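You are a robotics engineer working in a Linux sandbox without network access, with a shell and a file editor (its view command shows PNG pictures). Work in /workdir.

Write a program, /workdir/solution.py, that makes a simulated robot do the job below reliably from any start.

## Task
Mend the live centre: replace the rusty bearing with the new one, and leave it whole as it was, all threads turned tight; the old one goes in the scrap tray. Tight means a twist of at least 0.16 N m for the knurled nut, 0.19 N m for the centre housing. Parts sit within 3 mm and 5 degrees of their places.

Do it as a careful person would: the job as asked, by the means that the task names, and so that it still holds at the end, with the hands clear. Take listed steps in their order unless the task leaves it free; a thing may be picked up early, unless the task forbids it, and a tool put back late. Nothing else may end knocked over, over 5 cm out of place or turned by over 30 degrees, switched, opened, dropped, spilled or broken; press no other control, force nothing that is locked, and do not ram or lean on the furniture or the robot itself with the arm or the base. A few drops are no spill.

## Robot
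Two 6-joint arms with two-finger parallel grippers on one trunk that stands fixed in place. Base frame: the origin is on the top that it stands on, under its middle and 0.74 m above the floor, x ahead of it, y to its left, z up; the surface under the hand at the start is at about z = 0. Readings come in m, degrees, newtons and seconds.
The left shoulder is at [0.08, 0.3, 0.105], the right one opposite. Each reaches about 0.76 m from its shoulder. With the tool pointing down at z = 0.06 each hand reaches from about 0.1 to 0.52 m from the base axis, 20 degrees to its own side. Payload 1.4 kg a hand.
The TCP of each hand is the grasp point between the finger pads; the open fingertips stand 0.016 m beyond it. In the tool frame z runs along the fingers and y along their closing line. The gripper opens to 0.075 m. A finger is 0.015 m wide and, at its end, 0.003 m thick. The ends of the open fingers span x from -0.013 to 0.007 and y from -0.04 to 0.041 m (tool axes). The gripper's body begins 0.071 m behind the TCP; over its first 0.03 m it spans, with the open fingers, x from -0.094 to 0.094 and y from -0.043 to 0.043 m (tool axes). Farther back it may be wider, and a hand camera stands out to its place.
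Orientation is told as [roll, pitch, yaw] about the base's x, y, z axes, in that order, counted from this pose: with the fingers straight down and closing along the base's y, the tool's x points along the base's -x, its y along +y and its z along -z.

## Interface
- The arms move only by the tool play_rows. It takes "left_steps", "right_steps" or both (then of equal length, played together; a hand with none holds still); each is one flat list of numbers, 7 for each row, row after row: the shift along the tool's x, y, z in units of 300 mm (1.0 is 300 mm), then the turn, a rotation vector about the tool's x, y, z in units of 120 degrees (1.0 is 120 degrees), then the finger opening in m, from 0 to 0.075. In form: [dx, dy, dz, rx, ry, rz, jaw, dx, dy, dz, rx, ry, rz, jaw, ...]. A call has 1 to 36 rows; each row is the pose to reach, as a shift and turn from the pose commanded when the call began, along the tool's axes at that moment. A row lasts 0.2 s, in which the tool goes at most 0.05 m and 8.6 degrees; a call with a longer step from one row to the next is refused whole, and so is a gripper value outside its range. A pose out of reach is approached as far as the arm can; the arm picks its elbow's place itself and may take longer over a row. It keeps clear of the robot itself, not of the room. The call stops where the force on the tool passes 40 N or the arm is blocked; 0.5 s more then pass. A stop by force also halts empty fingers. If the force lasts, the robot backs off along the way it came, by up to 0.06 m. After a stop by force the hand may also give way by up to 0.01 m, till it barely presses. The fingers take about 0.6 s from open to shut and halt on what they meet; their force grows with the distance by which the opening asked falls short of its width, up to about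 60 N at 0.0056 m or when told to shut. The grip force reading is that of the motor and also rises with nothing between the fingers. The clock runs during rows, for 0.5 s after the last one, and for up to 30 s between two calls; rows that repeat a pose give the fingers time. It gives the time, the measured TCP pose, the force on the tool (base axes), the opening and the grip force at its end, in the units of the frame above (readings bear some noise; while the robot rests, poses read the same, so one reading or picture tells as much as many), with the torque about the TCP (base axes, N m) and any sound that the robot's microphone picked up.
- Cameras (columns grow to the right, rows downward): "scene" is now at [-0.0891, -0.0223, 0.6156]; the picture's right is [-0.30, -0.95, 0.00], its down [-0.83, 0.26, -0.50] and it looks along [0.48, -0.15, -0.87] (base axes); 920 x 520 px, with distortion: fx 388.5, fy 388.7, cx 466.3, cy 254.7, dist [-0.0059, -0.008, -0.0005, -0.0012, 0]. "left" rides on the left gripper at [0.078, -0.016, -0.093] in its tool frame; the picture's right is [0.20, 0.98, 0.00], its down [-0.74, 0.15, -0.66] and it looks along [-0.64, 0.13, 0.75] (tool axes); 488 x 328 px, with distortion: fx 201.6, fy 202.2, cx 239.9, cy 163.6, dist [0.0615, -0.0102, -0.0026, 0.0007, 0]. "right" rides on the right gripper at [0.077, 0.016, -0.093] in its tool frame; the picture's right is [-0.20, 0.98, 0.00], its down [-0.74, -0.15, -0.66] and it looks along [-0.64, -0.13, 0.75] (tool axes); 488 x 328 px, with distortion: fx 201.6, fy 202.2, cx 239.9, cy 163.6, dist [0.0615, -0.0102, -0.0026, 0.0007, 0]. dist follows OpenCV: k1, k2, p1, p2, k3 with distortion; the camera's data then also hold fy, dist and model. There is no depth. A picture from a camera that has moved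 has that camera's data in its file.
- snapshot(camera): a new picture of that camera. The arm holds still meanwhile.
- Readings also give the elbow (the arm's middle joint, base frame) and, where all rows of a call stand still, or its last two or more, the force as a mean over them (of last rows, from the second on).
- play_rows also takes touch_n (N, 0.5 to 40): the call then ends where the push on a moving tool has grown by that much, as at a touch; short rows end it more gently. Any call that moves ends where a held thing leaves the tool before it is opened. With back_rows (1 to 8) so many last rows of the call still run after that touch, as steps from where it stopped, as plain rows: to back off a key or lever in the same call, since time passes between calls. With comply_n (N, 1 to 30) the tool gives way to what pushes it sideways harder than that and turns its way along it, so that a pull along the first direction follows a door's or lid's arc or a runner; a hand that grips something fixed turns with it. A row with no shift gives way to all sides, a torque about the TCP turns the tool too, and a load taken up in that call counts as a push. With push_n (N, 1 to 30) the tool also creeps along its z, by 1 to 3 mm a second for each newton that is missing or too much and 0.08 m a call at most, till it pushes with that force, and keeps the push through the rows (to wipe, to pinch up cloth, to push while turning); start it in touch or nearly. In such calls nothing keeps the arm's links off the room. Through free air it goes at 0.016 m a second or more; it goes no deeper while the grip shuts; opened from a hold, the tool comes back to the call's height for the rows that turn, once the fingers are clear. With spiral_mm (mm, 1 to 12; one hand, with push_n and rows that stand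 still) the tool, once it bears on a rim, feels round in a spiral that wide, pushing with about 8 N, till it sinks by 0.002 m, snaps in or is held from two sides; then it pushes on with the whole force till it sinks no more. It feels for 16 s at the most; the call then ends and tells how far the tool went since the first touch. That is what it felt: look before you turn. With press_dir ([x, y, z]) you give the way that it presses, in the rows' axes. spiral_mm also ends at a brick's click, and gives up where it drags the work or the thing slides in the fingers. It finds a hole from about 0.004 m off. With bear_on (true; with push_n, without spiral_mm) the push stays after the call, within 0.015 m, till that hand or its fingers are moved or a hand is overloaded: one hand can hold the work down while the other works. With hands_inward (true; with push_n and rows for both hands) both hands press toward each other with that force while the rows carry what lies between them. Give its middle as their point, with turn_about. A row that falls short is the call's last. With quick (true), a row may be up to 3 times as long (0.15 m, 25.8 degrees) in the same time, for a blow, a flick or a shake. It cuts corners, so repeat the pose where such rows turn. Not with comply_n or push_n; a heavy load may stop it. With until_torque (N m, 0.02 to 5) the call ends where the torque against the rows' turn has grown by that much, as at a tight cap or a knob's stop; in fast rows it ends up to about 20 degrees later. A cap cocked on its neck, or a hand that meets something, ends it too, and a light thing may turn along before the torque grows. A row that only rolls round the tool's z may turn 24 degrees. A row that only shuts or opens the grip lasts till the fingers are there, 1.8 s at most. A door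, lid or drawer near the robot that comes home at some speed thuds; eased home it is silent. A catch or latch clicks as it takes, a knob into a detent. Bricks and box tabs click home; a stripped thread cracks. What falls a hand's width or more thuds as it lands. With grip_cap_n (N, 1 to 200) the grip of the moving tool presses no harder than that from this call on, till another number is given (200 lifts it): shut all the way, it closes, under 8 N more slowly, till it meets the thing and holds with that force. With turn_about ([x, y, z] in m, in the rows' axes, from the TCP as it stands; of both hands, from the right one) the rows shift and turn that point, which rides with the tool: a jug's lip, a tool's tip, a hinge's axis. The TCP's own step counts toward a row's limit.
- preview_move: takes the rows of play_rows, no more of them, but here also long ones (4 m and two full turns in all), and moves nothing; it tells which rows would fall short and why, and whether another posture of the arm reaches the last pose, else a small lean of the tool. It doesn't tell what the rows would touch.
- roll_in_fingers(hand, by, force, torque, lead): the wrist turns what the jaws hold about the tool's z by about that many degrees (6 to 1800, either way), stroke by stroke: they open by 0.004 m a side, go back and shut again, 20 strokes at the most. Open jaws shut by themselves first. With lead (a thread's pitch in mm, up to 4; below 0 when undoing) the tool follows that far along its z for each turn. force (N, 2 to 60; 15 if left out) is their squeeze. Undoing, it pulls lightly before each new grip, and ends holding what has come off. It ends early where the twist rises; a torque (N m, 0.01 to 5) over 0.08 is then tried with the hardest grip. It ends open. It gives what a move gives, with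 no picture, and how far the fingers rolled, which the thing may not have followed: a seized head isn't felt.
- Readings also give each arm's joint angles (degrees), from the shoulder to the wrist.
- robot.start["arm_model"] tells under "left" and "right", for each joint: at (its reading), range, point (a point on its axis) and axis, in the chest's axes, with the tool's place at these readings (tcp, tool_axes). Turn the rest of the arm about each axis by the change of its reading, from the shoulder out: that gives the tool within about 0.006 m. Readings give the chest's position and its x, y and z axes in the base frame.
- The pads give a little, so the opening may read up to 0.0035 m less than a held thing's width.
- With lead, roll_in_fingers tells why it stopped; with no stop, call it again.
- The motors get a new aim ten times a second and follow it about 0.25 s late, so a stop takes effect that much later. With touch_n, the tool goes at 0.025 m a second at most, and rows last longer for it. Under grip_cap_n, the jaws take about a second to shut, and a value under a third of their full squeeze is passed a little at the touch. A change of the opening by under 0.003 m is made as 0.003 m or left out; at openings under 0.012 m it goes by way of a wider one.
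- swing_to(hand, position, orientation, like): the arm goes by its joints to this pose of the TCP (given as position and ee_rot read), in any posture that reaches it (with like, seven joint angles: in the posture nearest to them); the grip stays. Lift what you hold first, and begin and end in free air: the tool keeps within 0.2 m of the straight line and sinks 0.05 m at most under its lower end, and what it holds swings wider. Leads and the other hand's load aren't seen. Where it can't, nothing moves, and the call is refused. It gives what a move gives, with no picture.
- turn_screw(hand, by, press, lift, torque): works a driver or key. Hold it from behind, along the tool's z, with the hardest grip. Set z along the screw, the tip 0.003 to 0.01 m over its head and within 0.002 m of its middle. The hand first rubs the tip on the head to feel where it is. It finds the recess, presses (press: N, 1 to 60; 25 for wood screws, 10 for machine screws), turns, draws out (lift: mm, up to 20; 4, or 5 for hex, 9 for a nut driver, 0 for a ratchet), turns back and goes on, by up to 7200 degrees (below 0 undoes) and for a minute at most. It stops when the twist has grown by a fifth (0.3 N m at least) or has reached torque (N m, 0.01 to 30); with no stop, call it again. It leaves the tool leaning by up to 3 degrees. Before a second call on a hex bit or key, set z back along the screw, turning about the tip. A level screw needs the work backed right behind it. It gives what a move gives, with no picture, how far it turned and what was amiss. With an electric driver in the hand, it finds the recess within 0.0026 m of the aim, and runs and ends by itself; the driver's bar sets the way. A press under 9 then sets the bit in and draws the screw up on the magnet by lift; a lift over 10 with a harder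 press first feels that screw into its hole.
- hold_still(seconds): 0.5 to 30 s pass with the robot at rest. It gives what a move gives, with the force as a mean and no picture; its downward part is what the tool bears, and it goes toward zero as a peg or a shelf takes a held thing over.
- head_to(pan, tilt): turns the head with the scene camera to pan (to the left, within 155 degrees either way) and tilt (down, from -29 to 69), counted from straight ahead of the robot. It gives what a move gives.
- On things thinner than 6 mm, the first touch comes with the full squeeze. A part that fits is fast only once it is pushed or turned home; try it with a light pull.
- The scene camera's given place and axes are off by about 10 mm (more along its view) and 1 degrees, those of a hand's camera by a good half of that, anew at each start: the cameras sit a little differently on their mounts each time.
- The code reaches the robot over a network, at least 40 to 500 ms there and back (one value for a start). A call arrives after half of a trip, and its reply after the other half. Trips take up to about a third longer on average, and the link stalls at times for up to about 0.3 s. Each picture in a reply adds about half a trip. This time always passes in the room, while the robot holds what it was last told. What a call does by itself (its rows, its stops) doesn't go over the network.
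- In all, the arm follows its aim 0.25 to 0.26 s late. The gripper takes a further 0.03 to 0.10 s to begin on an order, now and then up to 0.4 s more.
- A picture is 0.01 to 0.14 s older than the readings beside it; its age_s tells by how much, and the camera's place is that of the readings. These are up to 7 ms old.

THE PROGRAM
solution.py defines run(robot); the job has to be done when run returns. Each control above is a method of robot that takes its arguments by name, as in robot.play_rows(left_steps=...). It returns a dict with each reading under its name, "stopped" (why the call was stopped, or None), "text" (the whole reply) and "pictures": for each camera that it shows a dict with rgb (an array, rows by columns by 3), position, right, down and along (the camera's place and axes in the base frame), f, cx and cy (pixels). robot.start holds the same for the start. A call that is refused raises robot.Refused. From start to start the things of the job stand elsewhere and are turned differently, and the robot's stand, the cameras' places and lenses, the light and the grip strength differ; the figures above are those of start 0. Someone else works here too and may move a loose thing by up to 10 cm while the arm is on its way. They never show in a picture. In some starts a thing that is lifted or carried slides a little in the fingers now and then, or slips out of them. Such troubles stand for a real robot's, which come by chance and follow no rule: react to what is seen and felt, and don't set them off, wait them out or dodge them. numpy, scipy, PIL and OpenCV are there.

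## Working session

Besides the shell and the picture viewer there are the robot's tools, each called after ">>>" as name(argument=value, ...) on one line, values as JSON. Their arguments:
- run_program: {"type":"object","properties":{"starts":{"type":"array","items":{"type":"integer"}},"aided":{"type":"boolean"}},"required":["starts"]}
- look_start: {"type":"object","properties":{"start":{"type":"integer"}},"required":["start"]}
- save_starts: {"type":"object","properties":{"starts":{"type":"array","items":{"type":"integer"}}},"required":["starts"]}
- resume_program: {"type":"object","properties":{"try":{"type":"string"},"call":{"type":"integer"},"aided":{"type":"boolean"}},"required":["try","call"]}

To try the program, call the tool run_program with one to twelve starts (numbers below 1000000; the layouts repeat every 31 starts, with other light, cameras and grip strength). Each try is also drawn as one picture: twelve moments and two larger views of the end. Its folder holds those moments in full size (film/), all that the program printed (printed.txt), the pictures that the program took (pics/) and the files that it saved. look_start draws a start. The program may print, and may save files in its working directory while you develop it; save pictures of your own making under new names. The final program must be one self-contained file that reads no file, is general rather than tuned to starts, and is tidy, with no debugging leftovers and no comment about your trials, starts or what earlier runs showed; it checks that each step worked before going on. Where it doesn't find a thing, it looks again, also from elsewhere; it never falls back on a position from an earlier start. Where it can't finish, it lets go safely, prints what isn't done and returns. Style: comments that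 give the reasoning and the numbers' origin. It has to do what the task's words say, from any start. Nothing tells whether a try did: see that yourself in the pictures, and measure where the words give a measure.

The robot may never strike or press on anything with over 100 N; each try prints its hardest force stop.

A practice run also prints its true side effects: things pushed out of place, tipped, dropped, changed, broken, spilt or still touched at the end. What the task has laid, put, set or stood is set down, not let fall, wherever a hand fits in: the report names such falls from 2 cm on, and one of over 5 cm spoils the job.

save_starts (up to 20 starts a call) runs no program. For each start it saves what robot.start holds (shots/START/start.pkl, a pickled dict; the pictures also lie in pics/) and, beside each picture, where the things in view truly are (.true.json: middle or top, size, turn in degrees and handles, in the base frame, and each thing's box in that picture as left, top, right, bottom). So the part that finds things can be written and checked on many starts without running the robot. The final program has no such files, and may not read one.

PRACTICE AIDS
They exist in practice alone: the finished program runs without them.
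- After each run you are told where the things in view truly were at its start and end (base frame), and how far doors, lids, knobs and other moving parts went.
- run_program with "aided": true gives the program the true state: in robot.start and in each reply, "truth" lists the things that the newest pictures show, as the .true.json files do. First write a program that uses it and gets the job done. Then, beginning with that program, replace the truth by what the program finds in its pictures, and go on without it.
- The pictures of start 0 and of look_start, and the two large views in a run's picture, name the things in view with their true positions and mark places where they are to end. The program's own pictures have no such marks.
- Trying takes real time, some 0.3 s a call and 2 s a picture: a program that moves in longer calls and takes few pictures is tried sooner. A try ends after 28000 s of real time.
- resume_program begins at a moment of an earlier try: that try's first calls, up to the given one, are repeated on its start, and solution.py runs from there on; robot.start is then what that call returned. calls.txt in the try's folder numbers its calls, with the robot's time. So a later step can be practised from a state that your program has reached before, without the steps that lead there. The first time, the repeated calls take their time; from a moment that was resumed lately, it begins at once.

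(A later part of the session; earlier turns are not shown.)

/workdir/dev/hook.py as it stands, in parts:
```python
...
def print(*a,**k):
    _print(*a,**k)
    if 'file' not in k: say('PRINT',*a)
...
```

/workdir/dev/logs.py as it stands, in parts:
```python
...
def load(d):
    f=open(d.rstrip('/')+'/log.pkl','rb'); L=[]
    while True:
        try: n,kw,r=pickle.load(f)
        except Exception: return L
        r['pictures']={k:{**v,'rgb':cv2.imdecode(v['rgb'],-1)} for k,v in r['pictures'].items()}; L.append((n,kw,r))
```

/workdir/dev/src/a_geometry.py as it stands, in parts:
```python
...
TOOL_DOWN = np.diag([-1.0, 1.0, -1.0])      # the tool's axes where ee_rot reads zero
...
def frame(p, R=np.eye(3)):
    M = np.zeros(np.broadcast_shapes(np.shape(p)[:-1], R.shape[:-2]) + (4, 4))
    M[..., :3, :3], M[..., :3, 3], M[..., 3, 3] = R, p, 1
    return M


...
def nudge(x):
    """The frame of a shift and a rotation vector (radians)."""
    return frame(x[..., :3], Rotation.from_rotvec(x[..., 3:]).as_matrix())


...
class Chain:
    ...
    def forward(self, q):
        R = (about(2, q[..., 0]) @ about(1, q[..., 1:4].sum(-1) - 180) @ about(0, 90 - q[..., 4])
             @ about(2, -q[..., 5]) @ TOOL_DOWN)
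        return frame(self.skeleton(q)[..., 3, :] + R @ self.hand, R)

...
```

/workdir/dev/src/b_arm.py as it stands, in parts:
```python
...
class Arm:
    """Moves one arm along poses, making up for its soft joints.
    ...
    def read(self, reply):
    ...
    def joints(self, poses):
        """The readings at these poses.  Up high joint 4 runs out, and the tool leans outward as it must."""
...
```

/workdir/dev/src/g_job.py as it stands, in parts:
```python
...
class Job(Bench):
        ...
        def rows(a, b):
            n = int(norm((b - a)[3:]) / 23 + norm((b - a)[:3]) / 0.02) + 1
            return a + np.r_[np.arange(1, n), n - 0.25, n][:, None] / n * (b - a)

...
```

>>> run_program(starts=[1,4,9,14,15,25], aided=true)

```text
start 1: the program ran to its end; ended at 314 s after 153 calls; force stops 0; side effects: none; picture: runs/026_start1/film.png
truly, at the start (base frame, m): new bearing middle [0.225, 0.278, 0.006], turned 112.0 degrees; centre housing middle [0.19, 0.19, 0.124], turned -90.0 degrees; scrap top [0.2, -0.14, 0.004], turned -88.0 degrees; leaflet middle [0.468, 0.167, 0.133], turned -84.0 degrees; scrap tray middle [0.2, -0.14, 0.013], turned -88.0 degrees
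truly, at the end (base frame, m): new bearing middle [0.225, 0.278, 0.006], turned 112.0 degrees; brass sleeve middle [0.19, 0.19, 0.07], turned -90.0 degrees; thrust race middle [0.19, 0.19, 0.083], turned -90.0 degrees; black distance ring middle [0.19, 0.19, 0.093], turned -90.0 degrees; red bearing middle [0.19, 0.19, 0.102], turned -87.0 degrees; green seal middle [0.27, 0.088, 0.004], turned -94.0 degrees; knurled nut middle [0.194, 0.076, 0.006], turned 121.0 degrees; centre housing middle [0.227, 0.431, 0.078], turned -164.0 degrees; rusty bearing middle [0.19, 0.19, 0.058], turned -90.0 degrees; scrap top [0.2, -0.14, 0.004], turned -88.0 degrees; leaflet middle [0.468, 0.167, 0.133], turned -84.0 degrees; scrap tray middle [0.2, -0.14, 0.013], turned -88.0 degrees
Centre housing: it came down on something; trying again.
Centre housing: it came down on something; trying again.
Centre housing: it came down on something; trying again.
Centre housing: it came down on something; trying again.
Centre housing: it came down on something; trying again.
Centre housing: it came down on something; trying again.
Centre housing: the centre housing slipped out; trying again.
Looking for the centre housing.
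Red bearing: the red bearing slipped out; trying again.
Red bearing: the hand has no room there; trying again.
Red bearing: the hand has no room there; trying again.
Red bearing: the hand has no room there; trying again.
Red bearing: the hand has no room there; trying again.
Red bearing: the hand has no room there; trying again.
Red bearing: the hand has no room there; trying again.
Red bearing: the hand has no room there; trying again.
Red bearing: the hand has no room there; trying again.
Red bearing: the hand has no room there; trying again.
Red bearing: the hand has no room there; trying again.
Red bearing: the hand has no room there; trying again.
Not done: the red bearing would not go where it belongs.

start 4: the program ran to its end; ended at 357 s after 161 calls; force stops 0; side effects: none; picture: runs/026_start4/film.png
truly, at the start (base frame, m): new bearing middle [0.029, -0.181, 0.006], turned 107.0 degrees; centre housing middle [0.212, -0.156, 0.124], turned -45.0 degrees; scrap top [0.453, -0.382, 0.004], turned -43.0 degrees; scrap tray middle [0.453, -0.382, 0.013], turned -43.0 degrees; leaflet middle [0.449, -0.003, 0.133], turned -39.0 degrees
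truly, at the end (base frame, m): new bearing middle [0.029, -0.181, 0.006], turned 107.0 degrees; brass sleeve middle [0.265, -0.081, 0.007], turned -57.0 degrees; thrust race middle [0.326, -0.284, 0.006], turned -85.0 degrees; black distance ring middle [0.329, -0.122, 0.004], turned -110.0 degrees; red bearing middle [0.178, -0.032, 0.005], turned -22.0 degrees; green seal middle [0.267, -0.271, 0.004], turned -79.0 degrees; knurled nut middle [0.121, -0.078, 0.006], turned -117.0 degrees; centre housing middle [0.241, -0.48, 0.078], turned 159.0 degrees; rusty bearing middle [0.452, -0.382, 0.01], turned -169.0 degrees; scrap top [0.453, -0.382, 0.004], turned -43.0 degrees; leaflet middle [0.449, -0.003, 0.133], turned -39.0 degrees
New bearing: the arm was stopped on its way; trying again.
New bearing: the hand has no room there; trying again.
New bearing: the hand has no room there; trying again.
New bearing: the hand has no room there; trying again.
New bearing: the hand has no room there; trying again.
New bearing: the hand has no room there; trying again.
New bearing: the hand has no room there; trying again.
New bearing: the hand has no room there; trying again.
New bearing: the hand has no room there; trying again.
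New bearing: the hand has no room there; trying again.
New bearing: the hand has no room there; trying again.
New bearing: the hand has no room there; trying again.
Not done: the new bearing would not go where it belongs.
In letting go: the arm was stopped on its way.

start 9: the program ran to its end; ended at 869 s after 405 calls; force stops 0; side effects: none; picture: runs/026_start9/film.png
truly, at the start (base frame, m): new bearing middle [0.135, 0.129, 0.006], turned 16.0 degrees; centre housing middle [0.19, -0.06, 0.124], turned -90.0 degrees; scrap tray middle [0.2, -0.39, 0.013], turned -88.0 degrees; leaflet middle [0.419, -0.011, 0.133], turned -94.0 degrees
truly, at the end (base frame, m): new bearing middle [0.19, -0.06, 0.058], turned 76.0 degrees; thrust race middle [0.19, -0.06, 0.083], turned 55.0 degrees; red bearing middle [0.19, -0.06, 0.102], turned -73.0 degrees; green seal middle [0.19, -0.06, 0.11], turned -62.0 degrees; knurled nut middle [0.19, -0.06, 0.121], turned 126.0 degrees; centre housing middle [0.176, -0.551, 0.078], turned 124.0 degrees; rusty bearing middle [0.199, -0.387, 0.01], turned 143.0 degrees; scrap top [0.2, -0.39, 0.004], turned -88.0 degrees; leaflet middle [0.419, -0.011, 0.133], turned -94.0 degrees; scrap tray middle [0.2, -0.39, 0.013], turned -88.0 degrees
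Looking for the brass spacer.
The distance ring did not go on; trying again.
The distance ring did not go on; trying again.
The knurled nut did not go on; trying again.
The knurled nut did not go on; trying again.
The knurled nut did not go on; trying again.
The knurled nut did not go on; trying again.
The knurled nut did not go on; trying again.
The knurled nut did not go on; trying again.
The knurled nut did not go on; trying again.
Knurled nut: it does not go on the shaft; trying again.
Knurled nut: the fingers lost it in turning; trying again.
Knurled nut: the fingers lost it in turning; trying again.
Knurled nut: the fingers lost it in turning; trying again.
Knurled nut: the fingers lost it in turning; trying again.
Knurled nut: the fingers lost it in turning; trying again.
Knurled nut: the fingers lost it in turning; trying again.
Knurled nut: the fingers lost it in turning; trying again.
Knurled nut: the fingers lost it in turning; trying again.
Knurled nut: the fingers lost it in turning; trying again.
Not done: the knurled nut would not go where it belongs.

start 14: the program ran to its end; ended at 712 s after 422 calls; force stops 0; side effects: none; picture: runs/026_start14/film.png
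truly, at the start (base frame, m): new bearing middle [0.081, 0.091, 0.006], turned -179.0 degrees; centre housing middle [0.19, 0.09, 0.124], turned -90.0 degrees; scrap top [0.2, -0.24, 0.004], turned -88.0 degrees; leaflet middle [0.444, 0.205, 0.133], turned -70.0 degrees; scrap tray middle [0.2, -0.24, 0.013], turned -88.0 degrees
truly, at the end (base frame, m): centre housing middle [0.19, 0.09, 0.124], turned -111.0 degrees; rusty bearing middle [0.186, -0.239, 0.01], turned -63.0 degrees; scrap top [0.2, -0.24, 0.004], turned -88.0 degrees; leaflet middle [0.444, 0.205, 0.133], turned -70.0 degrees; scrap tray middle [0.2, -0.24, 0.013], turned -88.0 degrees
The brass spacer did not go on; trying again.
The brass spacer did not go on; trying again.
The thrust race did not go on; trying again.
The thrust race did not go on; trying again.
The distance ring did not go on; trying again.
The green seal did not go on; trying again.
The green seal did not go on; trying again.
The knurled nut did not go on; trying again.
The knurled nut is tight: the wrist read 0.47 N m.
The centre housing is tight: the wrist read 0.46 N m.
The live centre is mended.

start 15: the program ran to its end; ended at 779 s after 413 calls; force stops 0; side effects: none; picture: runs/026_start15/film.png
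truly, at the start (base frame, m): new bearing middle [0.174, -0.03, 0.006], turned -19.0 degrees; centre housing middle [0.14, -0.11, 0.124], turned -90.0 degrees; leaflet middle [0.409, -0.234, 0.133], turned -87.0 degrees; scrap tray middle [0.15, -0.44, 0.013], turned -88.0 degrees
truly, at the end (base frame, m): new bearing middle [0.102, 0.092, 0.011], turned 34.0 degrees; brass sleeve middle [0.284, 0.03, 0.007], turned -100.0 degrees; thrust race middle [0.182, 0.075, 0.006], turned -93.0 degrees; black distance ring middle [0.234, -0.223, 0.004], turned -92.0 degrees; red bearing middle [0.253, -0.075, 0.005], turned -17.0 degrees; green seal middle [0.226, 0.015, 0.004], turned -94.0 degrees; knurled nut middle [0.13, 0.1, 0.006], turned 131.0 degrees; centre housing middle [0.315, -0.525, 0.078], turned 20.0 degrees; rusty bearing middle [0.148, -0.443, 0.01], turned 179.0 degrees; scrap top [0.15, -0.44, 0.004], turned -88.0 degrees; leaflet middle [0.409, -0.234, 0.133], turned -87.0 degrees
Rusty bearing: the rusty bearing slipped out; trying again.
Looking for the new bearing.
Looking for the new bearing.
Looking for the new bearing.
Looking for the new bearing.
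New bearing: it is not where it seemed to be; trying again.
Looking for the new bearing.
Looking for the new bearing.
Looking for the new bearing.
Looking for the new bearing.
New bearing: it is not where it seemed to be; trying again.
Looking for the new bearing.
Looking for the new bearing.
Looking for the new bearing.
Looking for the new bearing.
New bearing: it is not where it seemed to be; trying again.
Looking for the new bearing.
Looking for the new bearing.
Looking for the new bearing.
Looking for the new bearing.
New bearing: it is not where it seemed to be; trying again.
Looking for the new bearing.
Looking for the new bearing.
Looking for the new bearing.
Looking for the new bearing.
New bearing: it is not where it seemed to be; trying again.
Looking for the new bearing.
Looking for the new bearing.
Looking for the new bearing.
Looking for the new bearing.
New bearing: it is not where it seemed to be; trying again.
Looking for the new bearing.
Looking for the new bearing.
Looking for the new bearing.
Looking for the new bearing.
New bearing: it is not where it seemed to be; trying again.
Looking for the new bearing.
Looking for the new bearing.
Looking for the new bearing.
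Looking for the new bearing.
New bearing: it is not where it seemed to be; trying again.
Looking for the new bearing.
Looking for the new bearing.
Looking for the new bearing.
Looking for the new bearing.
New bearing: it is not where it seemed to be; trying again.
Looking for the new bearing.
Looking for the new bearing.
Looking for the new bearing.
Looking for the new bearing.
New bearing: it is not where it seemed to be; trying again.
Not done: the new bearing would not go where it belongs.

start 25: the program ran to its end; ended at 673 s after 344 calls; force stops 0; side effects: none; picture: runs/026_start25/film.png
truly, at the start (base frame, m): new bearing middle [0.209, 0.073, 0.006], turned 175.0 degrees; centre housing middle [0.19, -0.11, 0.124], turned -90.0 degrees; scrap tray middle [0.2, -0.44, 0.013], turned -88.0 degrees; leaflet middle [0.409, -0.004, 0.133], turned -77.0 degrees
truly, at the end (base frame, m): new bearing middle [0.19, -0.11, 0.058], turned 157.0 degrees; brass sleeve middle [0.19, -0.11, 0.07], turned -90.0 degrees; thrust race middle [0.19, -0.11, 0.083], turned -88.0 degrees; red bearing middle [0.19, -0.11, 0.102], turned -79.0 degrees; green seal middle [0.19, -0.11, 0.11], turned -77.0 degrees; knurled nut middle [0.19, -0.11, 0.121], turned 132.0 degrees; centre housing middle [0.41, -0.43, 0.078], turned 161.0 degrees; rusty bearing middle [0.201, -0.442, 0.01], turned 175.0 degrees; scrap top [0.2, -0.44, 0.004], turned -88.0 degrees; leaflet middle [0.409, -0.004, 0.133], turned -77.0 degrees
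The brass spacer did not go on; trying again.
The brass spacer did not go on; trying again.
The brass spacer did not go on; trying again.
Knurled nut: it does not get tight; trying again.
Knurled nut: the fingers lost it in turning; trying again.
Knurled nut: the fingers lost it in turning; trying again.
Knurled nut: the fingers lost it in turning; trying again.
Knurled nut: the fingers lost it in turning; trying again.
Knurled nut: the fingers lost it in turning; trying again.
Knurled nut: the fingers lost it in turning; trying again.
Knurled nut: the fingers lost it in turning; trying again.
Knurled nut: the fingers lost it in turning; trying again.
Knurled nut: the fingers lost it in turning; trying again.
Not done: the knurled nut would not go where it belongs.
```

```bash
cd /workdir; f=runs/026_start14/out.txt; n=$(grep -n "=== new bearing" $f | head -1 | cut -d: -f1); sed -n "$n,\$p" $f | sed -E 's/ play_ / /; s/ Tz=[-0-9.]+//' | cut -c1-170 | head -125
```

```text
=== new bearing: mount
  stance yaw_rel -60 tilt 30 room 25
    #178 t=334.0 r n=10 p=[275.8, -246.5, 390.9] e=[-7.3, -60.9, 20.5] F=[-0.5, 1.5, -3.3] o=0.0414 g=0.0 
    #179 t=337.5 l n=13 p=[84.5, 80.4, 43.9] e=[3.1, -30.6, -148.4] F=[0.5, -0.9, 1.1] o=0.0535 g=0.1 
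    #180 snapshot left
  loose new bearing [0.86: o0.86 c0.85 t0.86] [0.0762, 0.0885, 0.0027, 0.0] off [-5.43 -2.07  2.7 ] tint [-0.14 -0.78 -0.12]
    #181 t=338.8 l n=3 p=[77.3, 83.1, 22.9] e=[2.1, -30.2, -148.0] F=[0.5, 2.3, 8.0] o=0.0532 g=0.1 
    #182 t=340.0 l n=3 p=[81.7, 75.4, 24.9] e=[4.0, -30.6, -148.8] F=[-1.3, 1.6, -2.0] o=0.0535 g=0.0 
    #183 t=341.4 l n=4 p=[80.7, 72.5, 22.5] e=[4.4, -30.6, -149.3] F=[2.2, 2.1, 17.6] o=0.0535 g=0.5 
  touch: over 4.8 depth 5 side [-0.61 -4.09]
    #184 t=343.5 l n=3 p=[81.3, 72.1, 23.0] e=[3.8, -30.7, -148.9] F=[-1.9, 2.5, 0.4] o=0.0339 g=18.0 
        T new bearing [0.084, 0.088, 0.006] tilt 0 z [0.0, 0.011]
    #185 t=344.7 l n=3 p=[83.2, 71.0, 53.9] e=[4.6, -30.7, -149.2] F=[0.0, -0.7, -1.2] o=0.0339 g=17.8 
        T new bearing [0.084, 0.086, 0.036] tilt 1 z [0.03, 0.042]
=== new bearing: mount
  stance yaw_rel 0 tilt 30 room 16
    #186 t=347.3 l n=9 p=[187.4, 85.9, 158.6] e=[2.0, -31.5, -63.0] F=[-0.3, -2.0, 1.9] o=0.0339 g=18.1 
        T new bearing [0.187, 0.094, 0.14] tilt 0 z [0.134, 0.145]
    #187 snapshot left
  fixture [0.92: o1.00 c1.00 t0.46]  [-0.32  0.54  0.41  1.66  0.44 -3.9   9.14  7.25  0.23 -0.23 -0.67] shift [-0.65  1.59 -2.2  -0.02 -0.54]
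  held new bearing [0.70: o0.70 c0.51 t0.46] [-0.0037, -0.0001, -0.0026, -0.0011, -0.0294, -0.0] tint [-0.15 -0.44 -0.1 ]
  grasp [ 6.59 -0.12 16.14] level at 28.5
  held est-true mm [0.01 0.9  2.31] tilt est 1.1 true 0
  stance yaw_rel 0 tilt 28 room 16
    #188 t=348.6 l n=3 p=[191.8, 80.6, 153.5] e=[2.5, -29.7, -62.6] F=[-1.1, 2.0, -3.5] o=0.0339 g=18.2 
        T new bearing [0.192, 0.089, 0.135] tilt 2 z [0.129, 0.141]
    #189 snapshot left
  fixture [0.91: o1.00 c0.99 t0.46]  [-0.27  0.45  0.38  1.74  0.31 -4.11  9.55  6.99 -0.35 -0.25 -0.68] shift [ 0.6   0.24 -0.06  0.29  0.07]
  held new bearing [0.79: o0.79 c0.52 t0.47] [0.0003, 0.0, -0.0001, -0.0004, -0.0067, -0.0] tint [-0.18 -0.45 -0.1 ]
  grasp [ 6.38 -0.12 16.4 ] level at 28.1
  held est-true mm [0.08 1.03 2.69] tilt est 0.5 true 2
    #190 t=350.0 l n=3 p=[190.7, 80.3, 154.1] e=[2.2, -30.5, -62.4] F=[0.9, -1.6, 1.4] o=0.0339 g=18.0 
    #191 t=351.1 l n=3 p=[190.9, 79.2, 150.9] e=[2.0, -29.8, -62.1] F=[0.7, -0.1, 1.0] o=0.0339 g=18.5 
        T new bearing [0.192, 0.089, 0.133] tilt 2 z [0.126, 0.139]
    #192 t=352.3 l n=3 p=[189.5, 80.8, 152.3] e=[2.0, -29.9, -62.3] F=[0.7, -1.5, 0.5] o=0.0339 g=18.2 
  held est-true mm [-1.24  0.92  1.99] tilt est 0.2 true 2
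    #193 t=353.7 l n=4 p=[190.1, 79.7, 141.4] e=[2.4, -30.6, -62.6] F=[1.8, -0.8, 0.6] o=0.0339 g=17.7 
        T new bearing [0.191, 0.089, 0.123] tilt 1 z [0.117, 0.128]
  stage 0.117 residual [0.1  0.25 2.38]
    #194 t=355.4 l n=6 p=[189.8, 80.6, 116.1] e=[2.1, -29.8, -62.3] F=[-0.6, 0.8, 0.9] o=0.0339 g=17.7 
        T new bearing [0.19, 0.09, 0.098] tilt 2 z [0.092, 0.104]
  stage 0.095 residual [-0.32  1.34 -0.79]
    #195 t=357.0 l n=5 p=[188.4, 79.6, 96.2] e=[1.9, -30.1, -62.5] F=[0.2, 0.3, 1.3] o=0.0339 g=18.6 
        T new bearing [0.19, 0.09, 0.078] tilt 2 z [0.072, 0.084]
  stage 0.073 residual [-1.32  0.49  1.39]
    #196 t=358.8 l n=6 p=[190.0, 81.0, 75.5] e=[2.2, -30.1, -62.1] F=[-2.4, 2.1, 11.5] o=0.0339 g=17.6 
        T new bearing [0.19, 0.09, 0.058] tilt 0 z [0.052, 0.063]
  touch: over 1.7 depth 5 side [0.28 1.99]
    #197 t=360.1 l n=3 p=[190.5, 80.2, 75.3] e=[2.0, -30.2, -61.9] F=[0.0, -1.1, 1.7] o=0.0487 g=0.1 
    #198 t=361.9 l n=6 p=[193.5, 77.9, 163.5] e=[2.1, -30.8, -62.0] F=[-1.4, 0.9, -2.6] o=0.0487 g=0.0 
    #199 snapshot left
  fixture [0.74: o0.74 c0.74 t0.53]  [-0.3   0.37  0.3   1.69  0.28 -3.98  9.72  6.76 -0.71 -0.26 -0.71] shift [ 0.33 -0.51  0.52 -0.13  0.22]
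  mounted new bearing [1.00: o1.00 c1.00 t0.72] [0.191, 0.0891, 0.0525, 0.0] tint [-0.36 -1.07 -0.12]
=== new bearing: mount
=== brass spacer: mount
  stance yaw_rel 0 tilt 0 room 27
    #200 t=364.6 l n=8 p=[178.7, -111.8, 44.9] e=[-0.2, -4.2, -77.1] F=[-0.2, -0.6, 0.8] o=0.0448 g=0.1 
    #201 snapshot left
  loose brass spacer [0.88: o0.88 c0.94 t0.92] [0.1726, -0.0891, 0.0007, 0.0] off [-6.13  0.7   2.54] tint [-0.56  0.79  0.24]
    #202 t=366.3 l n=5 p=[173.0, -103.0, 25.2] e=[0.0, -2.3, -76.7] F=[1.7, -3.3, 0.0] o=0.0448 g=0.1 
    #203 t=367.5 l n=3 p=[171.3, -102.1, 24.7] e=[-0.4, -2.0, -76.7] F=[0.7, -0.9, 1.6] o=0.0448 g=0.0 
    #204 t=368.9 l n=4 p=[172.2, -102.9, 19.1] e=[-0.1, -2.3, -76.7] F=[0.6, -1.8, 6.4] o=0.0448 g=0.1 
  touch: over 2.3 depth 5 side [ 1.06 -0.52]
    #205 t=371.3 l n=3 p=[170.4, -103.7, 19.1] e=[-0.5, -2.4, -76.7] F=[1.6, 0.7, 2.5] o=0.0246 g=17.4 
        T brass sleeve [0.174, -0.09, 0.007] tilt 0 z [0.0, 0.014]
    #206 t=372.5 l n=3 p=[171.2, -105.1, 44.3] e=[-0.3, -2.3, -76.8] F=[-0.4, 1.1, -1.5] o=0.0246 g=17.3 
        T brass sleeve [0.174, -0.093, 0.031] tilt 0 z [0.024, 0.038]
=== brass spacer: mount
  stance yaw_rel 0 tilt 0 room 29
    #207 t=374.9 l n=8 p=[193.2, 76.7, 157.3] e=[0.0, -1.6, -62.1] F=[1.2, -3.1, 1.2] o=0.0246 g=17.4 
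        T brass sleeve [0.192, 0.086, 0.146] tilt 1 z [0.139, 0.153]
    #208 snapshot left
  fixture [1.00: o1.00 c0.99 t0.97]  [-0.29  0.44  0.28  1.44  0.4  -3.78  9.67  6.83 -0.61 -0.25 -0.7 ] shift [ 0.43 -1.05 -0.35 -0.2   0.18]
  held brass spacer [1.00: o1.00 c0.93 t0.82] [0.001, 0.0002, -0.0018, 0.0001, -0.0211, 0.0] tint [-0.64  0.73  0.22]
  grasp [-0.79  0.22 18.29] level at -0.8
  held est-true mm [ 1.39 -0.06 -0.24] tilt est 0.8 true 1
  stance yaw_rel 0 tilt 0 room 29
    #209 t=376.3 l n=3 p=[190.4, 77.6, 155.4] e=[0.0, -1.6, -61.9] F=[2.0, -2.5, 1.1] o=0.0246 g=17.5 
        T brass sleeve [0.19, 0.088, 0.144] tilt 1 z [0.137, 0.151]
    #210 snapshot left
  fixture [1.00: o1.00 c1.00 t0.98]  [-0.15  0.41  0.27  1.47  0.22 -4.    9.63  6.86 -0.57 -0.25 -0.68] shift [0.81 0.61 0.21 0.37 0.02]
  held brass spacer [0.90: o0.90 c0.91 t0.77] [0.0002, 0.0001, -0.0002, 0.0001, -0.0189, 0.0] tint [-0.66  0.75  0.23]
  grasp [-0.99  0.31 18.47] level at -1.8
  held est-true mm [ 1.12 -0.1  -0.15] tilt est 1.9 true 1
    #211 t=377.6 l n=3 p=[191.1, 77.8, 149.4] e=[-0.3, -1.7, -61.8] F=[1.5, -2.5, 1.6] o=0.0246 g=17.4 
        T brass sleeve [0.19, 0.088, 0.138] tilt 1 z [0.131, 0.145]
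    #212 t=378.8 l n=3 p=[189.5, 78.6, 149.7] e=[-0.1, -1.4, -62.1] F=[1.8, -1.6, 0.7] o=0.0246 g=17.2 
    #213 t=380.0 l n=3 p=[190.2, 79.2, 149.9] e=[-0.3, -1.5, -61.7] F=[1.6, -2.9, 0.4] o=0.0246 g=17.9 
  held est-true mm [ 1.29  1.08 -0.27] tilt est 1.7 true 0
    #214 t=381.4 l n=4 p=[187.3, 82.1, 142.5] e=[0.0, -1.9, -62.0] F=[2.1, -1.9, 5.5] o=0.0246 g=17.4 
        T brass sleeve [0.187, 0.093, 0.132] tilt 2 z [0.124, 0.139]
  stage 0.117 residual [-1.77  3.08  7.31]
PRINT The brass spacer did not go on; trying again.
    #215 t=382.6 l n=3 p=[190.9, 77.7, 155.9] e=[-0.3, -2.3, -62.0] F=[-1.7, 2.5, -2.3] o=0.0246 g=17.1 
        T brass sleeve [0.191, 0.087, 0.145] tilt 2 z [0.137, 0.152]
  stance yaw_rel 0 tilt 0 room 29
    #216 t=383.7 l n=3 p=[189.2, 79.2, 155.7] e=[-0.1, -1.7, -62.1] F=[0.7, -0.2, 1.4] o=0.0246 g=17.0 
        T brass sleeve [0.19, 0.089, 0.145] tilt 2 z [0.137, 0.152]
    #217 snapshot left
  fixture [1.00: o1.00 c1.00 t0.98]  [-0.11  0.39  0.23  1.21  0.09 -3.98  9.56  6.84 -0.44 -0.26 -0.66] shift [ 1.07 -0.81  0.17  0.02  0.32]
  held brass spacer [0.95: o0.95 c0.90 t0.76] [0.0001, 0.0, 0.0002, 0.0002, -0.0232, 0.0] tint [-0.8   0.73  0.22]
  grasp [-1.11  0.31 18.27] level at -3.2
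  held est-true mm [ 1.14 -0.9  -0.38] tilt est 3.6 true 2
  stance yaw_rel 0 tilt -3 room 29
    #218 t=385.1 l n=3 p=[189.0, 79.0, 154.7] e=[-0.5, 1.4, -62.1] F=[-0.7, 2.0, -2.2] o=0.0246 g=17.0 
    #219 snapshot left
  fixture [1.00: o1.00 c1.00 t0.98]  [-0.1   0.41  0.25  1.14  0.   -3.97  9.47  6.89 -0.32 -0.26 -0.65] shift [ 0.34 -0.   -0.16 -0.01  0.02]
  held brass spacer [0.86: o0.86 c0.91 t0.60] [0.0, -0.0, -0.0001, 0.0002, -0.0096, 0.0] tint [-0.9   0.83  0.26]
  grasp [-1.16  0.3  18.36] level at -3.7
  held est-true mm [ 2.18 -0.47 -0.17] tilt est 1.2 true 1
    #220 t=386.4 l n=3 p=[187.9, 81.2, 148.0] e=[-0.5, 2.1, -62.0] F=[-0.6, -0.7, 1.4] o=0.0246 g=16.6 
        T brass sleeve [0.188, 0.092, 0.138] tilt 2 z [0.13, 0.146]
    #221 t=387.6 l n=3 p=[187.2, 80.7, 148.9] e=[-0.6, 2.1, -62.1] F=[-1.6, 2.7, -2.7] o=0.0246 g=17.7 
    #222 t=388.7 l n=3 p=[188.1, 79.0, 149.9] e=[-0.5, 1.8, -62.1] F=[-0.4, 2.6, -2.5] o=0.0246 g=16.8 
        T brass sleeve [0.189, 0.09, 0.14] tilt 2 z [0.132, 0.147]
  held est-true mm [ 1.48 -0.28 -0.69] tilt est 0.7 true 2
    #223 t=390.1 l n=4 p=[186.9, 81.0, 142.3] e=[-0.5, 1.4, -62.1] F=[2.6, -1.5, 5.4] o=0.0246 g=17.2 
        T brass sleeve [0.187, 0.093, 0.132] tilt 1 z [0.125, 0.14]
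  stage 0.117 residual [-1.21  1.97  7.62]
PRINT The brass spacer did not go on; trying again.
    #224 t=391.3 l n=3 p=[189.9, 78.4, 154.6] e=[-0.5, 1.1, -62.0] F=[-2.1, 3.0, -3.1] o=0.0246 g=17.0 
        T brass sleeve [0.19, 0.088, 0.144] tilt 1 z [0.137, 0.151]
  stance yaw_rel 0 tilt -4 room 29
    #225 t=392.4 l n=3 p=[189.1, 77.2, 155.1] e=[-0.6, 1.8, -62.1] F=[-1.2, 3.0, -2.4] o=0.0246 g=16.9 
    #226 snapshot left
```

```bash
cd /workdir; cat dev/logs.py; cat > dev/aims.py <<'E'
"""aims(dir): yields (k, side, q_before, aims(rows x 6), q_after, reply, kw)"""
import sys,builtins; sys.path[:0]=['/workdir/dev','/workdir/dev/src']
from logs import load
builtins.say=lambda *a:None
from g_job import *
np.set_printoptions(precision=2,suppress=True,linewidth=200)
def aims(d):
    L=load(d)
    class R: start=L[0][2]
    A={s:Arm(R,s) for s in('left','right')}; M={}; k=0
    for name,kw,r in L[1:]:
        if 'refused' in r: continue
        k+=1
        if name=='swing_to':
            s=kw['hand']; M[s]=frame(np.array(kw['position']),Rotation.from_euler('xyz',kw['orientation'],degrees=True).as_matrix()@TOOL_DOWN); A[s].read(r)
        if name=='play_rows':
            s='left' if 'left_steps' in kw else 'right'; a=A[s]; rows=np.array(kw[s+'_steps']).reshape(-1,7); q0=a.q.copy(); a0=a.chain.joints(M[s])
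            Ms=M[s]@nudge(np.c_[rows[:,:3]*.3,rows[:,3:6]*np.radians(120)]); a.read(r); M[s]=Ms[-1]
            if 'commanded pose is now' in r['text']: M[s]=a.chain.forward(a.q)
            yield k,a,q0,a0,a.chain.joints(Ms),a.q.copy(),r,kw
if __name__=='__main__':
    for k,a,q0,a0,am,q,r,kw in aims(sys.argv[1]):
        if int(sys.argv[2])<=k<=int(sys.argv[3]): print(k,len(am),'dq',q-q0,'daim',am[-1]-a0,'lead',am[-1]-q,'Fz',a.force[2])
E
python3 dev/aims.py runs/026_start14 186 232
```

```text
import pickle,cv2,glob
def load(d):
    f=open(d.rstrip('/')+'/log.pkl','rb'); L=[]
    while True:
        try: n,kw,r=pickle.load(f)
        except Exception: return L
        r['pictures']={k:{**v,'rgb':cv2.imdecode(v['rgb'],-1)} for k,v in r['pictures'].items()}; L.append((n,kw,r))
186 9 dq [ 13.76  -6.74 -17.67   6.37 -28.61 -68.23] daim [ 13.81  -6.73 -15.63   3.53 -27.74 -69.02] lead [ 0.18 -1.06  0.82 -1.63 -0.05 -0.25] Fz 1.9
188 3 dq [-0.22  3.01 -1.2  -0.01 -0.85 -0.5 ] daim [-0.62  4.5  -3.94  2.92 -1.7  -1.15] lead [-0.22  0.43 -1.91  1.3  -0.9  -0.9 ] Fz -3.5
190 3 dq [-0.09 -0.74  0.55 -0.55  0.19 -0.23] daim [-0.12 -2.25  3.14 -3.17  1.9   0.14] lead [-0.25 -1.08  0.68 -1.32  0.81 -0.53] Fz 1.4
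191 3 dq [-0.01  0.75  0.05 -0.15  0.06 -0.24] daim [-0.07  2.08  0.   -0.02  0.01 -0.07] lead [-0.3   0.24  0.63 -1.19  0.76 -0.37] Fz 1.0
192 3 dq [-0.09 -0.46  0.02  0.39  0.03  0.11] daim [-0.06 -2.02 -0.05  2.24 -0.04  1.26] lead [-0.28 -1.32  0.56  0.65  0.69  0.78] Fz 0.5
193 4 dq [-0.22 -0.67  3.16 -3.2  -0.37  0.02] daim [-0.05 -0.42  3.67 -5.53 -1.8  -0.04] lead [-0.11 -1.07  1.07 -1.68 -0.73  0.72] Fz 0.6
194 6 dq [ 0.15  0.32  5.29 -4.8   0.21 -0.09] daim [-0.05  1.68  5.08 -4.95 -0.02 -1.24] lead [-0.31  0.29  0.86 -1.82 -0.97 -0.43] Fz 0.9
195 5 dq [-0.23  0.01  4.6  -4.96  0.14 -0.08] daim [-0.05  0.03  4.81 -5.14  1.79 -0.04] lead [-0.13  0.31  1.07 -2.    0.69 -0.4 ] Fz 1.3
196 6 dq [ 0.27  0.66  4.34 -4.95 -0.29 -0.07] daim [ 0.79  1.36  5.34 -6.4  -1.85 -0.04] lead [ 0.39  1.02  2.07 -3.45 -0.87 -0.37] Fz 11.5
197 3 dq [ 0.11  0.18 -0.01 -0.26  0.18 -0.08] daim [ 0.31 -0.44 -1.38  2.15  1.84  0.03] lead [ 0.58  0.4   0.69 -1.04  0.78 -0.26] Fz 1.7
198 6 dq [  0.33  -0.03 -19.93  19.31   0.12   0.39] daim [  0.14  -0.13 -21.6   21.79   0.02   1.21] lead [ 0.4   0.3  -0.98  1.44  0.68  0.55] Fz -2.6
200 8 dq [-14.1   64.97 -53.86  15.57   1.44   1.24] daim [-14.58  65.43 -52.03  14.76   1.48   1.31] lead [-0.08  0.76  0.85  0.63  0.72  0.62] Fz 0.8
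202 5 dq [-0.43 -0.17  4.98 -2.97 -0.32 -0.88] daim [-0.75 -2.03  4.78 -4.58 -1.81 -1.95] lead [-0.4  -1.1   0.65 -0.98 -0.78 -0.45] Fz 0.0
203 3 dq [-0.07  0.06  0.11  0.19  0.34  0.03] daim [-0.07  1.82 -0.02  2.09  1.82 -0.02] lead [-0.4   0.66  0.52  0.92  0.7  -0.5 ] Fz 1.6
204 4 dq [-0.01  0.05  1.13 -1.49 -0.24 -0.06] daim [-0.05  0.53  2.13 -4.56 -1.7  -0.02] lead [-0.44  1.13  1.53 -2.15 -0.76 -0.46] Fz 6.4
205 3 dq [-0.1  -0.01  0.01 -0.09  0.4  -0.05] daim [ 0.12 -0.52 -0.85  1.    1.63  0.07] lead [-0.22  0.63  0.66 -1.05  0.48 -0.34] Fz 2.5
206 3 dq [-0.02 -0.04 -5.7   5.84 -0.25  0.03] daim [-0.21 -2.5  -7.56  8.25 -1.65 -0.15] lead [-0.41 -1.84 -1.19  1.36 -0.92 -0.52] Fz -1.5
207 8 dq [ 15.12 -37.82  28.58   9.94  -0.26   0.48] daim [ 16.04 -37.77  31.15   7.16  -0.12   0.2 ] lead [ 0.51 -1.79  1.38 -1.42 -0.78 -0.8 ] Fz 1.2
209 3 dq [-0.33 -0.57  1.06 -0.49 -0.06 -0.58] daim [-1.01 -0.35  0.83 -0.29 -0.12 -0.26] lead [-0.18 -1.57  1.15 -1.21 -0.84 -0.48] Fz 1.1
211 3 dq [ 0.31 -0.19  1.57 -1.48  0.3   0.21] daim [ 0.77 -0.12  1.28 -1.15  1.81  1.41] lead [ 0.29 -1.5   0.85 -0.89  0.66  0.72] Fz 1.6
212 3 dq [-0.37 -0.03  0.02  0.31 -0.21 -0.07] daim [-0.95 -0.17  0.09  2.   -1.65 -1.22] lead [-0.3  -1.64  0.92  0.81 -0.78 -0.43] Fz 0.7
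213 3 dq [ 0.37 -0.16  0.08 -0.02  0.25 -0.03] daim [ 0.8  -0.15  0.08 -0.05  1.6   0.  ] lead [ 0.13 -1.63  0.92  0.78  0.58 -0.4 ] Fz 0.4
214 4 dq [-0.4  -1.33  3.05 -2.12 -0.29 -0.1 ] daim [-0.79 -0.28  3.67 -5.25 -1.54  0.01] lead [-0.25 -0.58  1.54 -2.35 -0.67 -0.29] Fz 5.5
215 3 dq [ 0.33  1.12 -4.32  2.81  0.26  0.33] daim [ 0.65  2.49 -7.05  6.43  1.48  1.19] lead [ 0.07  0.8  -1.19  1.27  0.54  0.57] Fz -2.3
216 3 dq [-0.24  0.08  0.08  0.43 -0.16 -0.19] daim [-0.62 -0.    2.16 -0.   -1.48 -1.19] lead [-0.31  0.72  0.89  0.84 -0.77 -0.43] Fz 1.4
218 3 dq [ 0.1   2.81 -2.44  2.68  0.24  0.15] daim [ 0.63  3.06 -4.8   3.07  1.68  1.24] lead [ 0.21  0.97 -1.47  1.23  0.67  0.66] Fz -2.2
220 3 dq [ 0.02 -0.02  1.76 -0.99 -0.01 -0.09] daim [-0.02 -0.13  3.39 -2.94  0.01 -1.21] lead [ 0.18  0.86  0.16 -0.72  0.7  -0.47] Fz 1.4
221 3 dq [-0.11  0.02 -0.27  0.26  0.1  -0.01] daim [-0.62  0.12 -2.16  1.85  0.06 -0.02] lead [-0.32  0.96 -1.73  0.87  0.66 -0.47] Fz -2.7
222 3 dq [-0.03  0.18 -0.49  0.06 -0.04 -0.03] daim [ 0.01  0.11 -0.23  0.02  0.01 -0.  ] lead [-0.29  0.89 -1.46  0.83  0.71 -0.44] Fz -2.5
223 4 dq [-0.05 -1.    2.79 -2.19 -0.04 -0.05] daim [ 0.02 -2.59  5.7  -5.16  0.   -0.01] lead [-0.22 -0.7   1.45 -2.13  0.76 -0.41] Fz 5.4
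224 3 dq [ 0.28  0.79 -3.72  2.63  0.05  0.18] daim [ 0.6   2.72 -6.94  6.31 -0.    1.22] lead [ 0.1   1.22 -1.77  1.55  0.7   0.63] Fz -3.1
225 3 dq [-0.21  0.8  -0.89  0.8   0.04 -0.11] daim [-0.6   0.54 -0.49  0.5   0.02 -1.19] lead [-0.3   0.96 -1.36  1.25  0.68 -0.44] Fz -2.4
227 3 dq [ 0.29  0.2   0.99 -0.49 -0.02  0.39] daim [ 0.87  0.04  3.1  -2.77 -0.01  1.45] lead [ 0.29  0.8   0.75 -1.03  0.7   0.62] Fz 0.9
228 4 dq [-0.07 -0.28  3.78 -3.65  0.01 -0.12] daim [-0.02 -2.61  3.71 -3.52  0.04 -1.22] lead [ 0.34 -1.53  0.68 -0.89  0.73 -0.48] Fz 0.8
229 5 dq [-0.07 -0.2   5.   -5.16 -0.19 -0.12] daim [-0.03  2.52  4.89 -4.99  0.   -0.03] lead [ 0.38  1.19  0.57 -0.72  0.92 -0.39] Fz 1.2
230 5 dq [-0.01  0.84  4.5  -4.99 -0.01 -0.01] daim [-0.03  0.5   4.44 -4.95  0.   -0.03] lead [ 0.37  0.85  0.52 -0.68  0.93 -0.4 ] Fz 1.0
231 4 dq [ 0.01  0.14  2.03 -2.47  0.06 -0.04] daim [-0.02  0.58  2.79 -3.37  0.   -0.02] lead [ 0.34  1.29  1.28 -1.58  0.87 -0.39] Fz 5.5
232 3 dq [ 0.2  -0.1   0.02  0.26 -0.96  0.5 ] daim [ 0.07 -0.42 -0.61  0.62 -0.02  1.2 ] lead [ 0.2   0.96  0.65 -1.21  1.82  0.31] Fz 4.2
```

```bash
cd /workdir; show(){ sed -E 's/ play_ / /; s/ e=\[[^]]*\]//' | cut -c1-150; }; for s in 14 25; do f=runs/026_start$s/out.txt; n=$(grep -n "pull: rose" $f | tail -1 | cut -d: -f1); echo "--- $s"; sed -n "$((n-8)),\$p" $f | grep -v "swing\|stance" | show | head -$((s==14?52:44)); done
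```

```text
--- 14
    #371 t=567.8 l n=3 p=[188.4, 80.6, 151.0] F=[2.4, -1.8, 0.4] Tz=0.03 o=0.0286 g=20.2 
  held est-true mm [ 2.09  0.89 -0.29] tilt est 0.4 true 3
    #372 t=569.2 l n=4 p=[186.7, 82.1, 142.9] F=[2.1, -1.3, 4.7] Tz=-0.01 o=0.0286 g=19.9 
        T knurled nut [0.188, 0.092, 0.131] tilt 3 z [0.124, 0.138]
  touch: over 0.1 depth 5 side [-1.17  1.69]
    #373 t=570.8 l n=5 p=[189.0, 77.7, 142.7] F=[2.0, -3.3, 2.9] Tz=0.09 o=0.0286 g=20.0 
        T knurled nut [0.19, 0.09, 0.13] tilt 0 z [0.124, 0.136]
    #374 t=571.7 l n=2 p=[190.5, 79.5, 142.6] F=[-2.3, 3.6, -7.4] Tz=0.0 o=0.0286 g=20.5 
  pull: rose 0.2
    #375 t=573.1 l n=3 p=[189.7, 78.3, 142.8] F=[0.5, -1.6, 1.6] Tz=-0.04 o=0.0456 g=0.1 
=== knurled nut: mount
    #376 t=578.7 l n=23 p=[188.0, 75.3, 144.0] F=[1.7, -1.5, 0.6] Tz=0.07 o=0.0291 g=30.3 
  stroke turned 5.43 twist 0.07 lag [ 0.44 -0.94  0.52  0.71  0.89  1.92]
    #377 t=585.4 l n=27 p=[188.1, 75.2, 143.2] F=[0.6, -0.9, 0.2] Tz=0.09 o=0.0291 g=30.7 
        T knurled nut [0.19, 0.09, 0.128] tilt 0 z [0.122, 0.134]
  stroke turned 4.77 twist 0.09 lag [ 0.41 -1.02  0.63  0.61  0.81  1.84]
    #378 t=592.2 l n=27 p=[187.4, 75.3, 142.3] F=[0.9, -0.9, -0.8] Tz=0.07 o=0.0291 g=31.1 
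  stroke turned 4.10 twist 0.07 lag [ 0.65 -0.89  0.52  0.77  1.    2.48]
    #379 t=598.9 l n=27 p=[187.9, 75.2, 141.8] F=[1.3, -0.8, 0.4] Tz=0.04 o=0.0288 g=31.0 
        T knurled nut [0.19, 0.09, 0.126] tilt 0 z [0.12, 0.132]
  stroke turned 3.43 twist 0.04 lag [ 0.63 -1.12  0.8   0.48  1.08  2.51]
    #380 t=605.6 l n=27 p=[188.5, 75.3, 141.6] F=[1.7, -1.3, -0.2] Tz=0.06 o=0.0286 g=33.8 
  stroke turned 2.77 twist 0.06 lag [ 0.42 -0.65  0.61  0.81  0.98  2.2 ]
    #381 t=612.4 l n=27 p=[187.4, 75.5, 140.0] F=[-0.2, -0.6, 1.0] Tz=0.09 o=0.0286 g=30.9 
        T knurled nut [0.19, 0.09, 0.124] tilt 0 z [0.118, 0.13]
  stroke turned 2.10 twist 0.09 lag [ 0.34 -0.98  0.81  0.35  0.65  1.93]
    #382 t=619.2 l n=27 p=[187.7, 75.4, 139.5] F=[0.5, -0.1, 0.7] Tz=0.04 o=0.0288 g=31.1 
  stroke turned 1.43 twist 0.04 lag [ 0.44 -1.    0.88  0.39  0.8   2.27]
    #383 t=626.0 l n=27 p=[188.4, 75.3, 137.1] F=[1.1, -0.5, 0.0] Tz=0.05 o=0.0291 g=30.8 
        T knurled nut [0.19, 0.09, 0.122] tilt 0 z [0.116, 0.128]
  stroke turned 0.77 twist 0.05 lag [ 0.34 -1.02  0.54  0.67  0.9   1.67]
    #384 t=632.8 l n=27 p=[192.3, 75.2, 136.7] F=[2.3, -1.5, 0.1] Tz=0.3 o=0.0291 g=31.1 
  stroke turned 0.10 twist 0.3 lag [ 0.14 -1.33  0.83  1.07  1.69  3.51]
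    #385 t=637.5 l n=15 p=[189.1, 75.7, 133.8] F=[2.2, -1.7, 0.0] Tz=0.47 o=0.0288 g=31.4 
  stroke turned -0.12 twist 0.47 lag [-0.39 -1.44  0.99  0.64  0.71  3.7 ]
    #386 t=638.9 l n=3 p=[188.6, 75.1, 133.8] F=[0.9, -1.3, 1.0] Tz=-0.06 o=0.0549 g=0.0 
    #387 snapshot left
  fixture [1.00: o1.00 c1.00 t0.74]  [ 0.03  0.47  0.34  1.1  -0.18 -3.82  8.95  7.02  0.51 -0.26 -0.55] shift [ 2.12 -0.46  0.02 -0.11  0.17]
  mounted knurled nut [0.55: o0.55 c1.00 t0.80] [0.1897, 0.0926, 0.1113, 0.0] tint [-1.29 -0.29 -0.07]
    #388 t=640.2 l n=3 p=[190.4, 75.1, 157.8] F=[0.8, 0.2, -1.8] Tz=0.03 o=0.0549 g=0.0 
PRINT The knurled nut is tight: the wrist read 0.47 N m.
=== centre housing: mount
    #389 t=643.7 l n=13 p=[219.3, 435.3, 193.7] F=[0.3, -0.3, 1.5] Tz=-0.04 o=0.0599 g=0.1 
    #390 snapshot left
  loose centre housing [0.79: o0.79 c0.70 t0.82] [0.2238, 0.4403, -0.0006, 0.0] off [-2.39  1.67 -4.11] tint [-0.87 -0.02 -0.01]
    #391 t=645.8 l n=7 p=[215.1, 436.6, 126.1] F=[0.2, 1.8, 1.8] Tz=-0.06 o=0.0599 g=0.1 
    #392 t=647.0 l n=3 p=[217.6, 436.2, 120.5] F=[-0.8, 0.8, 1.5] Tz=-0.04 o=0.0599 g=0.1 
    #393 t=648.2 l n=3 p=[217.5, 438.5, 125.2] F=[0.9, -1.2, -1.6] Tz=0.01 o=0.0599 g=0.1 
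    #394 snapshot left
  loose centre housing [0.78: o0.78 c0.80 t0.87] [0.2245, 0.4391, 0.002, 0.0] off [ 0.69 -1.19  2.56] tint [-1.12 -0.11 -0.03]
    #395 t=649.5 l n=3 p=[219.7, 436.0, 124.4] F=[-1.8, 0.1, -3.5] Tz=0.0 o=0.0599 g=0.0 
    #396 snapshot left
--- 25
    #297 t=509.5 r n=3 p=[186.8, -105.4, 149.5] F=[1.5, 0.7, -1.8] Tz=-0.03 o=0.0287 g=18.4 
        T knurled nut [0.19, -0.109, 0.139] tilt 1 z [0.133, 0.145]
  held est-true mm [ 0.16 -0.12 -0.21] tilt est 0.6 true 1
    #298 t=510.9 r n=4 p=[187.4, -106.7, 139.0] F=[-0.7, 1.4, 7.8] Tz=0.09 o=0.0287 g=18.4 
        T knurled nut [0.19, -0.11, 0.13] tilt 0 z [0.124, 0.136]
  touch: over -1.7 depth 5 side [ 0.12 -0.57]
    #299 t=512.5 r n=5 p=[187.1, -107.3, 140.9] F=[0.9, 1.6, 2.5] Tz=0.08 o=0.0287 g=18.7 
    #300 t=513.5 r n=2 p=[185.4, -107.1, 141.4] F=[-2.1, -3.7, -7.2] Tz=0.01 o=0.0287 g=19.3 
  pull: rose 0.5
    #301 t=515.1 r n=3 p=[186.2, -106.8, 143.7] F=[1.2, 2.8, 0.9] Tz=-0.07 o=0.0455 g=0.0 
=== knurled nut: mount
    #302 t=520.9 r n=23 p=[183.4, -103.6, 146.7] F=[0.5, 1.2, 0.9] Tz=0.09 o=0.0287 g=30.6 
  stroke turned 5.43 twist 0.09 lag [ 0.45 -1.15  1.08  0.27  1.35  2.32]
    #303 t=527.7 r n=27 p=[183.7, -104.6, 145.6] F=[-0.9, 2.1, 2.1] Tz=0.09 o=0.0287 g=34.9 
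        T knurled nut [0.19, -0.11, 0.128] tilt 0 z [0.122, 0.134]
  stroke turned 4.77 twist 0.09 lag [ 0.55 -0.83  0.82  0.52  1.14  2.7 ]
    #304 t=534.5 r n=27 p=[183.0, -103.8, 144.3] F=[0.0, 1.7, 0.2] Tz=0.04 o=0.029 g=31.2 
  stroke turned 4.10 twist 0.04 lag [ 0.28 -0.71  0.65  0.69  1.11  2.08]
    #305 t=541.3 r n=27 p=[183.3, -104.0, 143.9] F=[-0.2, 1.6, 0.8] Tz=0.06 o=0.029 g=31.0 
        T knurled nut [0.19, -0.11, 0.126] tilt 0 z [0.12, 0.132]
  stroke turned 3.43 twist 0.06 lag [ 0.43 -0.99  1.01  0.35  1.22  2.49]
    #306 t=548.0 r n=27 p=[183.2, -104.2, 142.3] F=[-0.6, 1.9, 1.0] Tz=0.08 o=0.0287 g=30.9 
  stroke turned 2.77 twist 0.08 lag [ 0.32 -0.78  0.74  0.6   1.09  2.28]
    #307 t=554.8 r n=27 p=[183.3, -104.1, 140.7] F=[-1.1, 2.5, 0.1] Tz=0.08 o=0.0287 g=30.4 
        T knurled nut [0.19, -0.11, 0.124] tilt 0 z [0.118, 0.13]
  stroke turned 2.10 twist 0.08 lag [ 0.53 -0.9   0.62  0.68  1.32  2.49]
    #308 t=561.8 r n=27 p=[183.6, -104.4, 139.5] F=[0.5, 2.9, 0.6] Tz=0.08 o=0.0287 g=30.7 
  stroke turned 1.43 twist 0.08 lag [ 0.38 -1.02  0.74  0.49  1.04  2.04]
    #309 t=568.6 r n=27 p=[183.2, -104.4, 138.8] F=[-0.4, 1.1, -0.6] Tz=0.05 o=0.0287 g=33.9 
        T knurled nut [0.19, -0.11, 0.122] tilt 0 z [0.116, 0.128]
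  stroke turned 0.77 twist 0.05 lag [ 0.49 -0.73  0.56  0.69  1.18  2.54]
    #310 t=575.9 r n=27 p=[183.0, -104.7, 138.9] F=[2.9, 1.1, 1.3] Tz=0.53 o=0.0283 g=29.8 
  stroke turned 0.10 twist 0.53 lag [ 0.25 -0.76  0.91  0.53  0.75  3.65]
    #311 t=580.3 r n=15 p=[187.7, -106.9, 135.7] F=[1.6, 1.3, 2.4] Tz=0.14 o=0.0283 g=27.8 
  stroke turned -0.12 twist 0.14 lag [-0.57 -1.05  0.87 -1.46  0.52  2.04]
    #312 t=583.7 r n=11 p=[188.0, -106.1, 135.6] F=[2.0, 1.2, 1.5] Tz=0.17 o=0.0283 g=28.1 
  stroke turned -0.25 twist 0.17 lag [-0.24 -1.08  0.82 -1.26 -0.28  2.42]
    #313 t=587.3 r n=11 p=[189.7, -105.8, 135.3] F=[2.4, 1.3, 2.5] Tz=0.12 o=0.0283 g=27.9 
  stroke turned -0.38 twist 0.12 lag [-0.37 -1.18  0.93 -1.08  0.56  2.09]
    #314 t=590.7 r n=11 p=[189.5, -105.4, 134.6] F=[1.9, 0.5, 2.0] Tz=0.15 o=0.0283 g=27.6 
  stroke turned -0.50 twist 0.15 lag [-0.06 -1.24  0.78 -0.86 -0.21  2.69]
PRINT Knurled nut: it does not get tight; trying again.
=== knurled nut: mount
    #315 t=592.1 r n=3 p=[189.8, -104.5, 134.4] F=[-1.0, -2.5, -1.6] Tz=0.04 o=0.0553 g=0.1 
```

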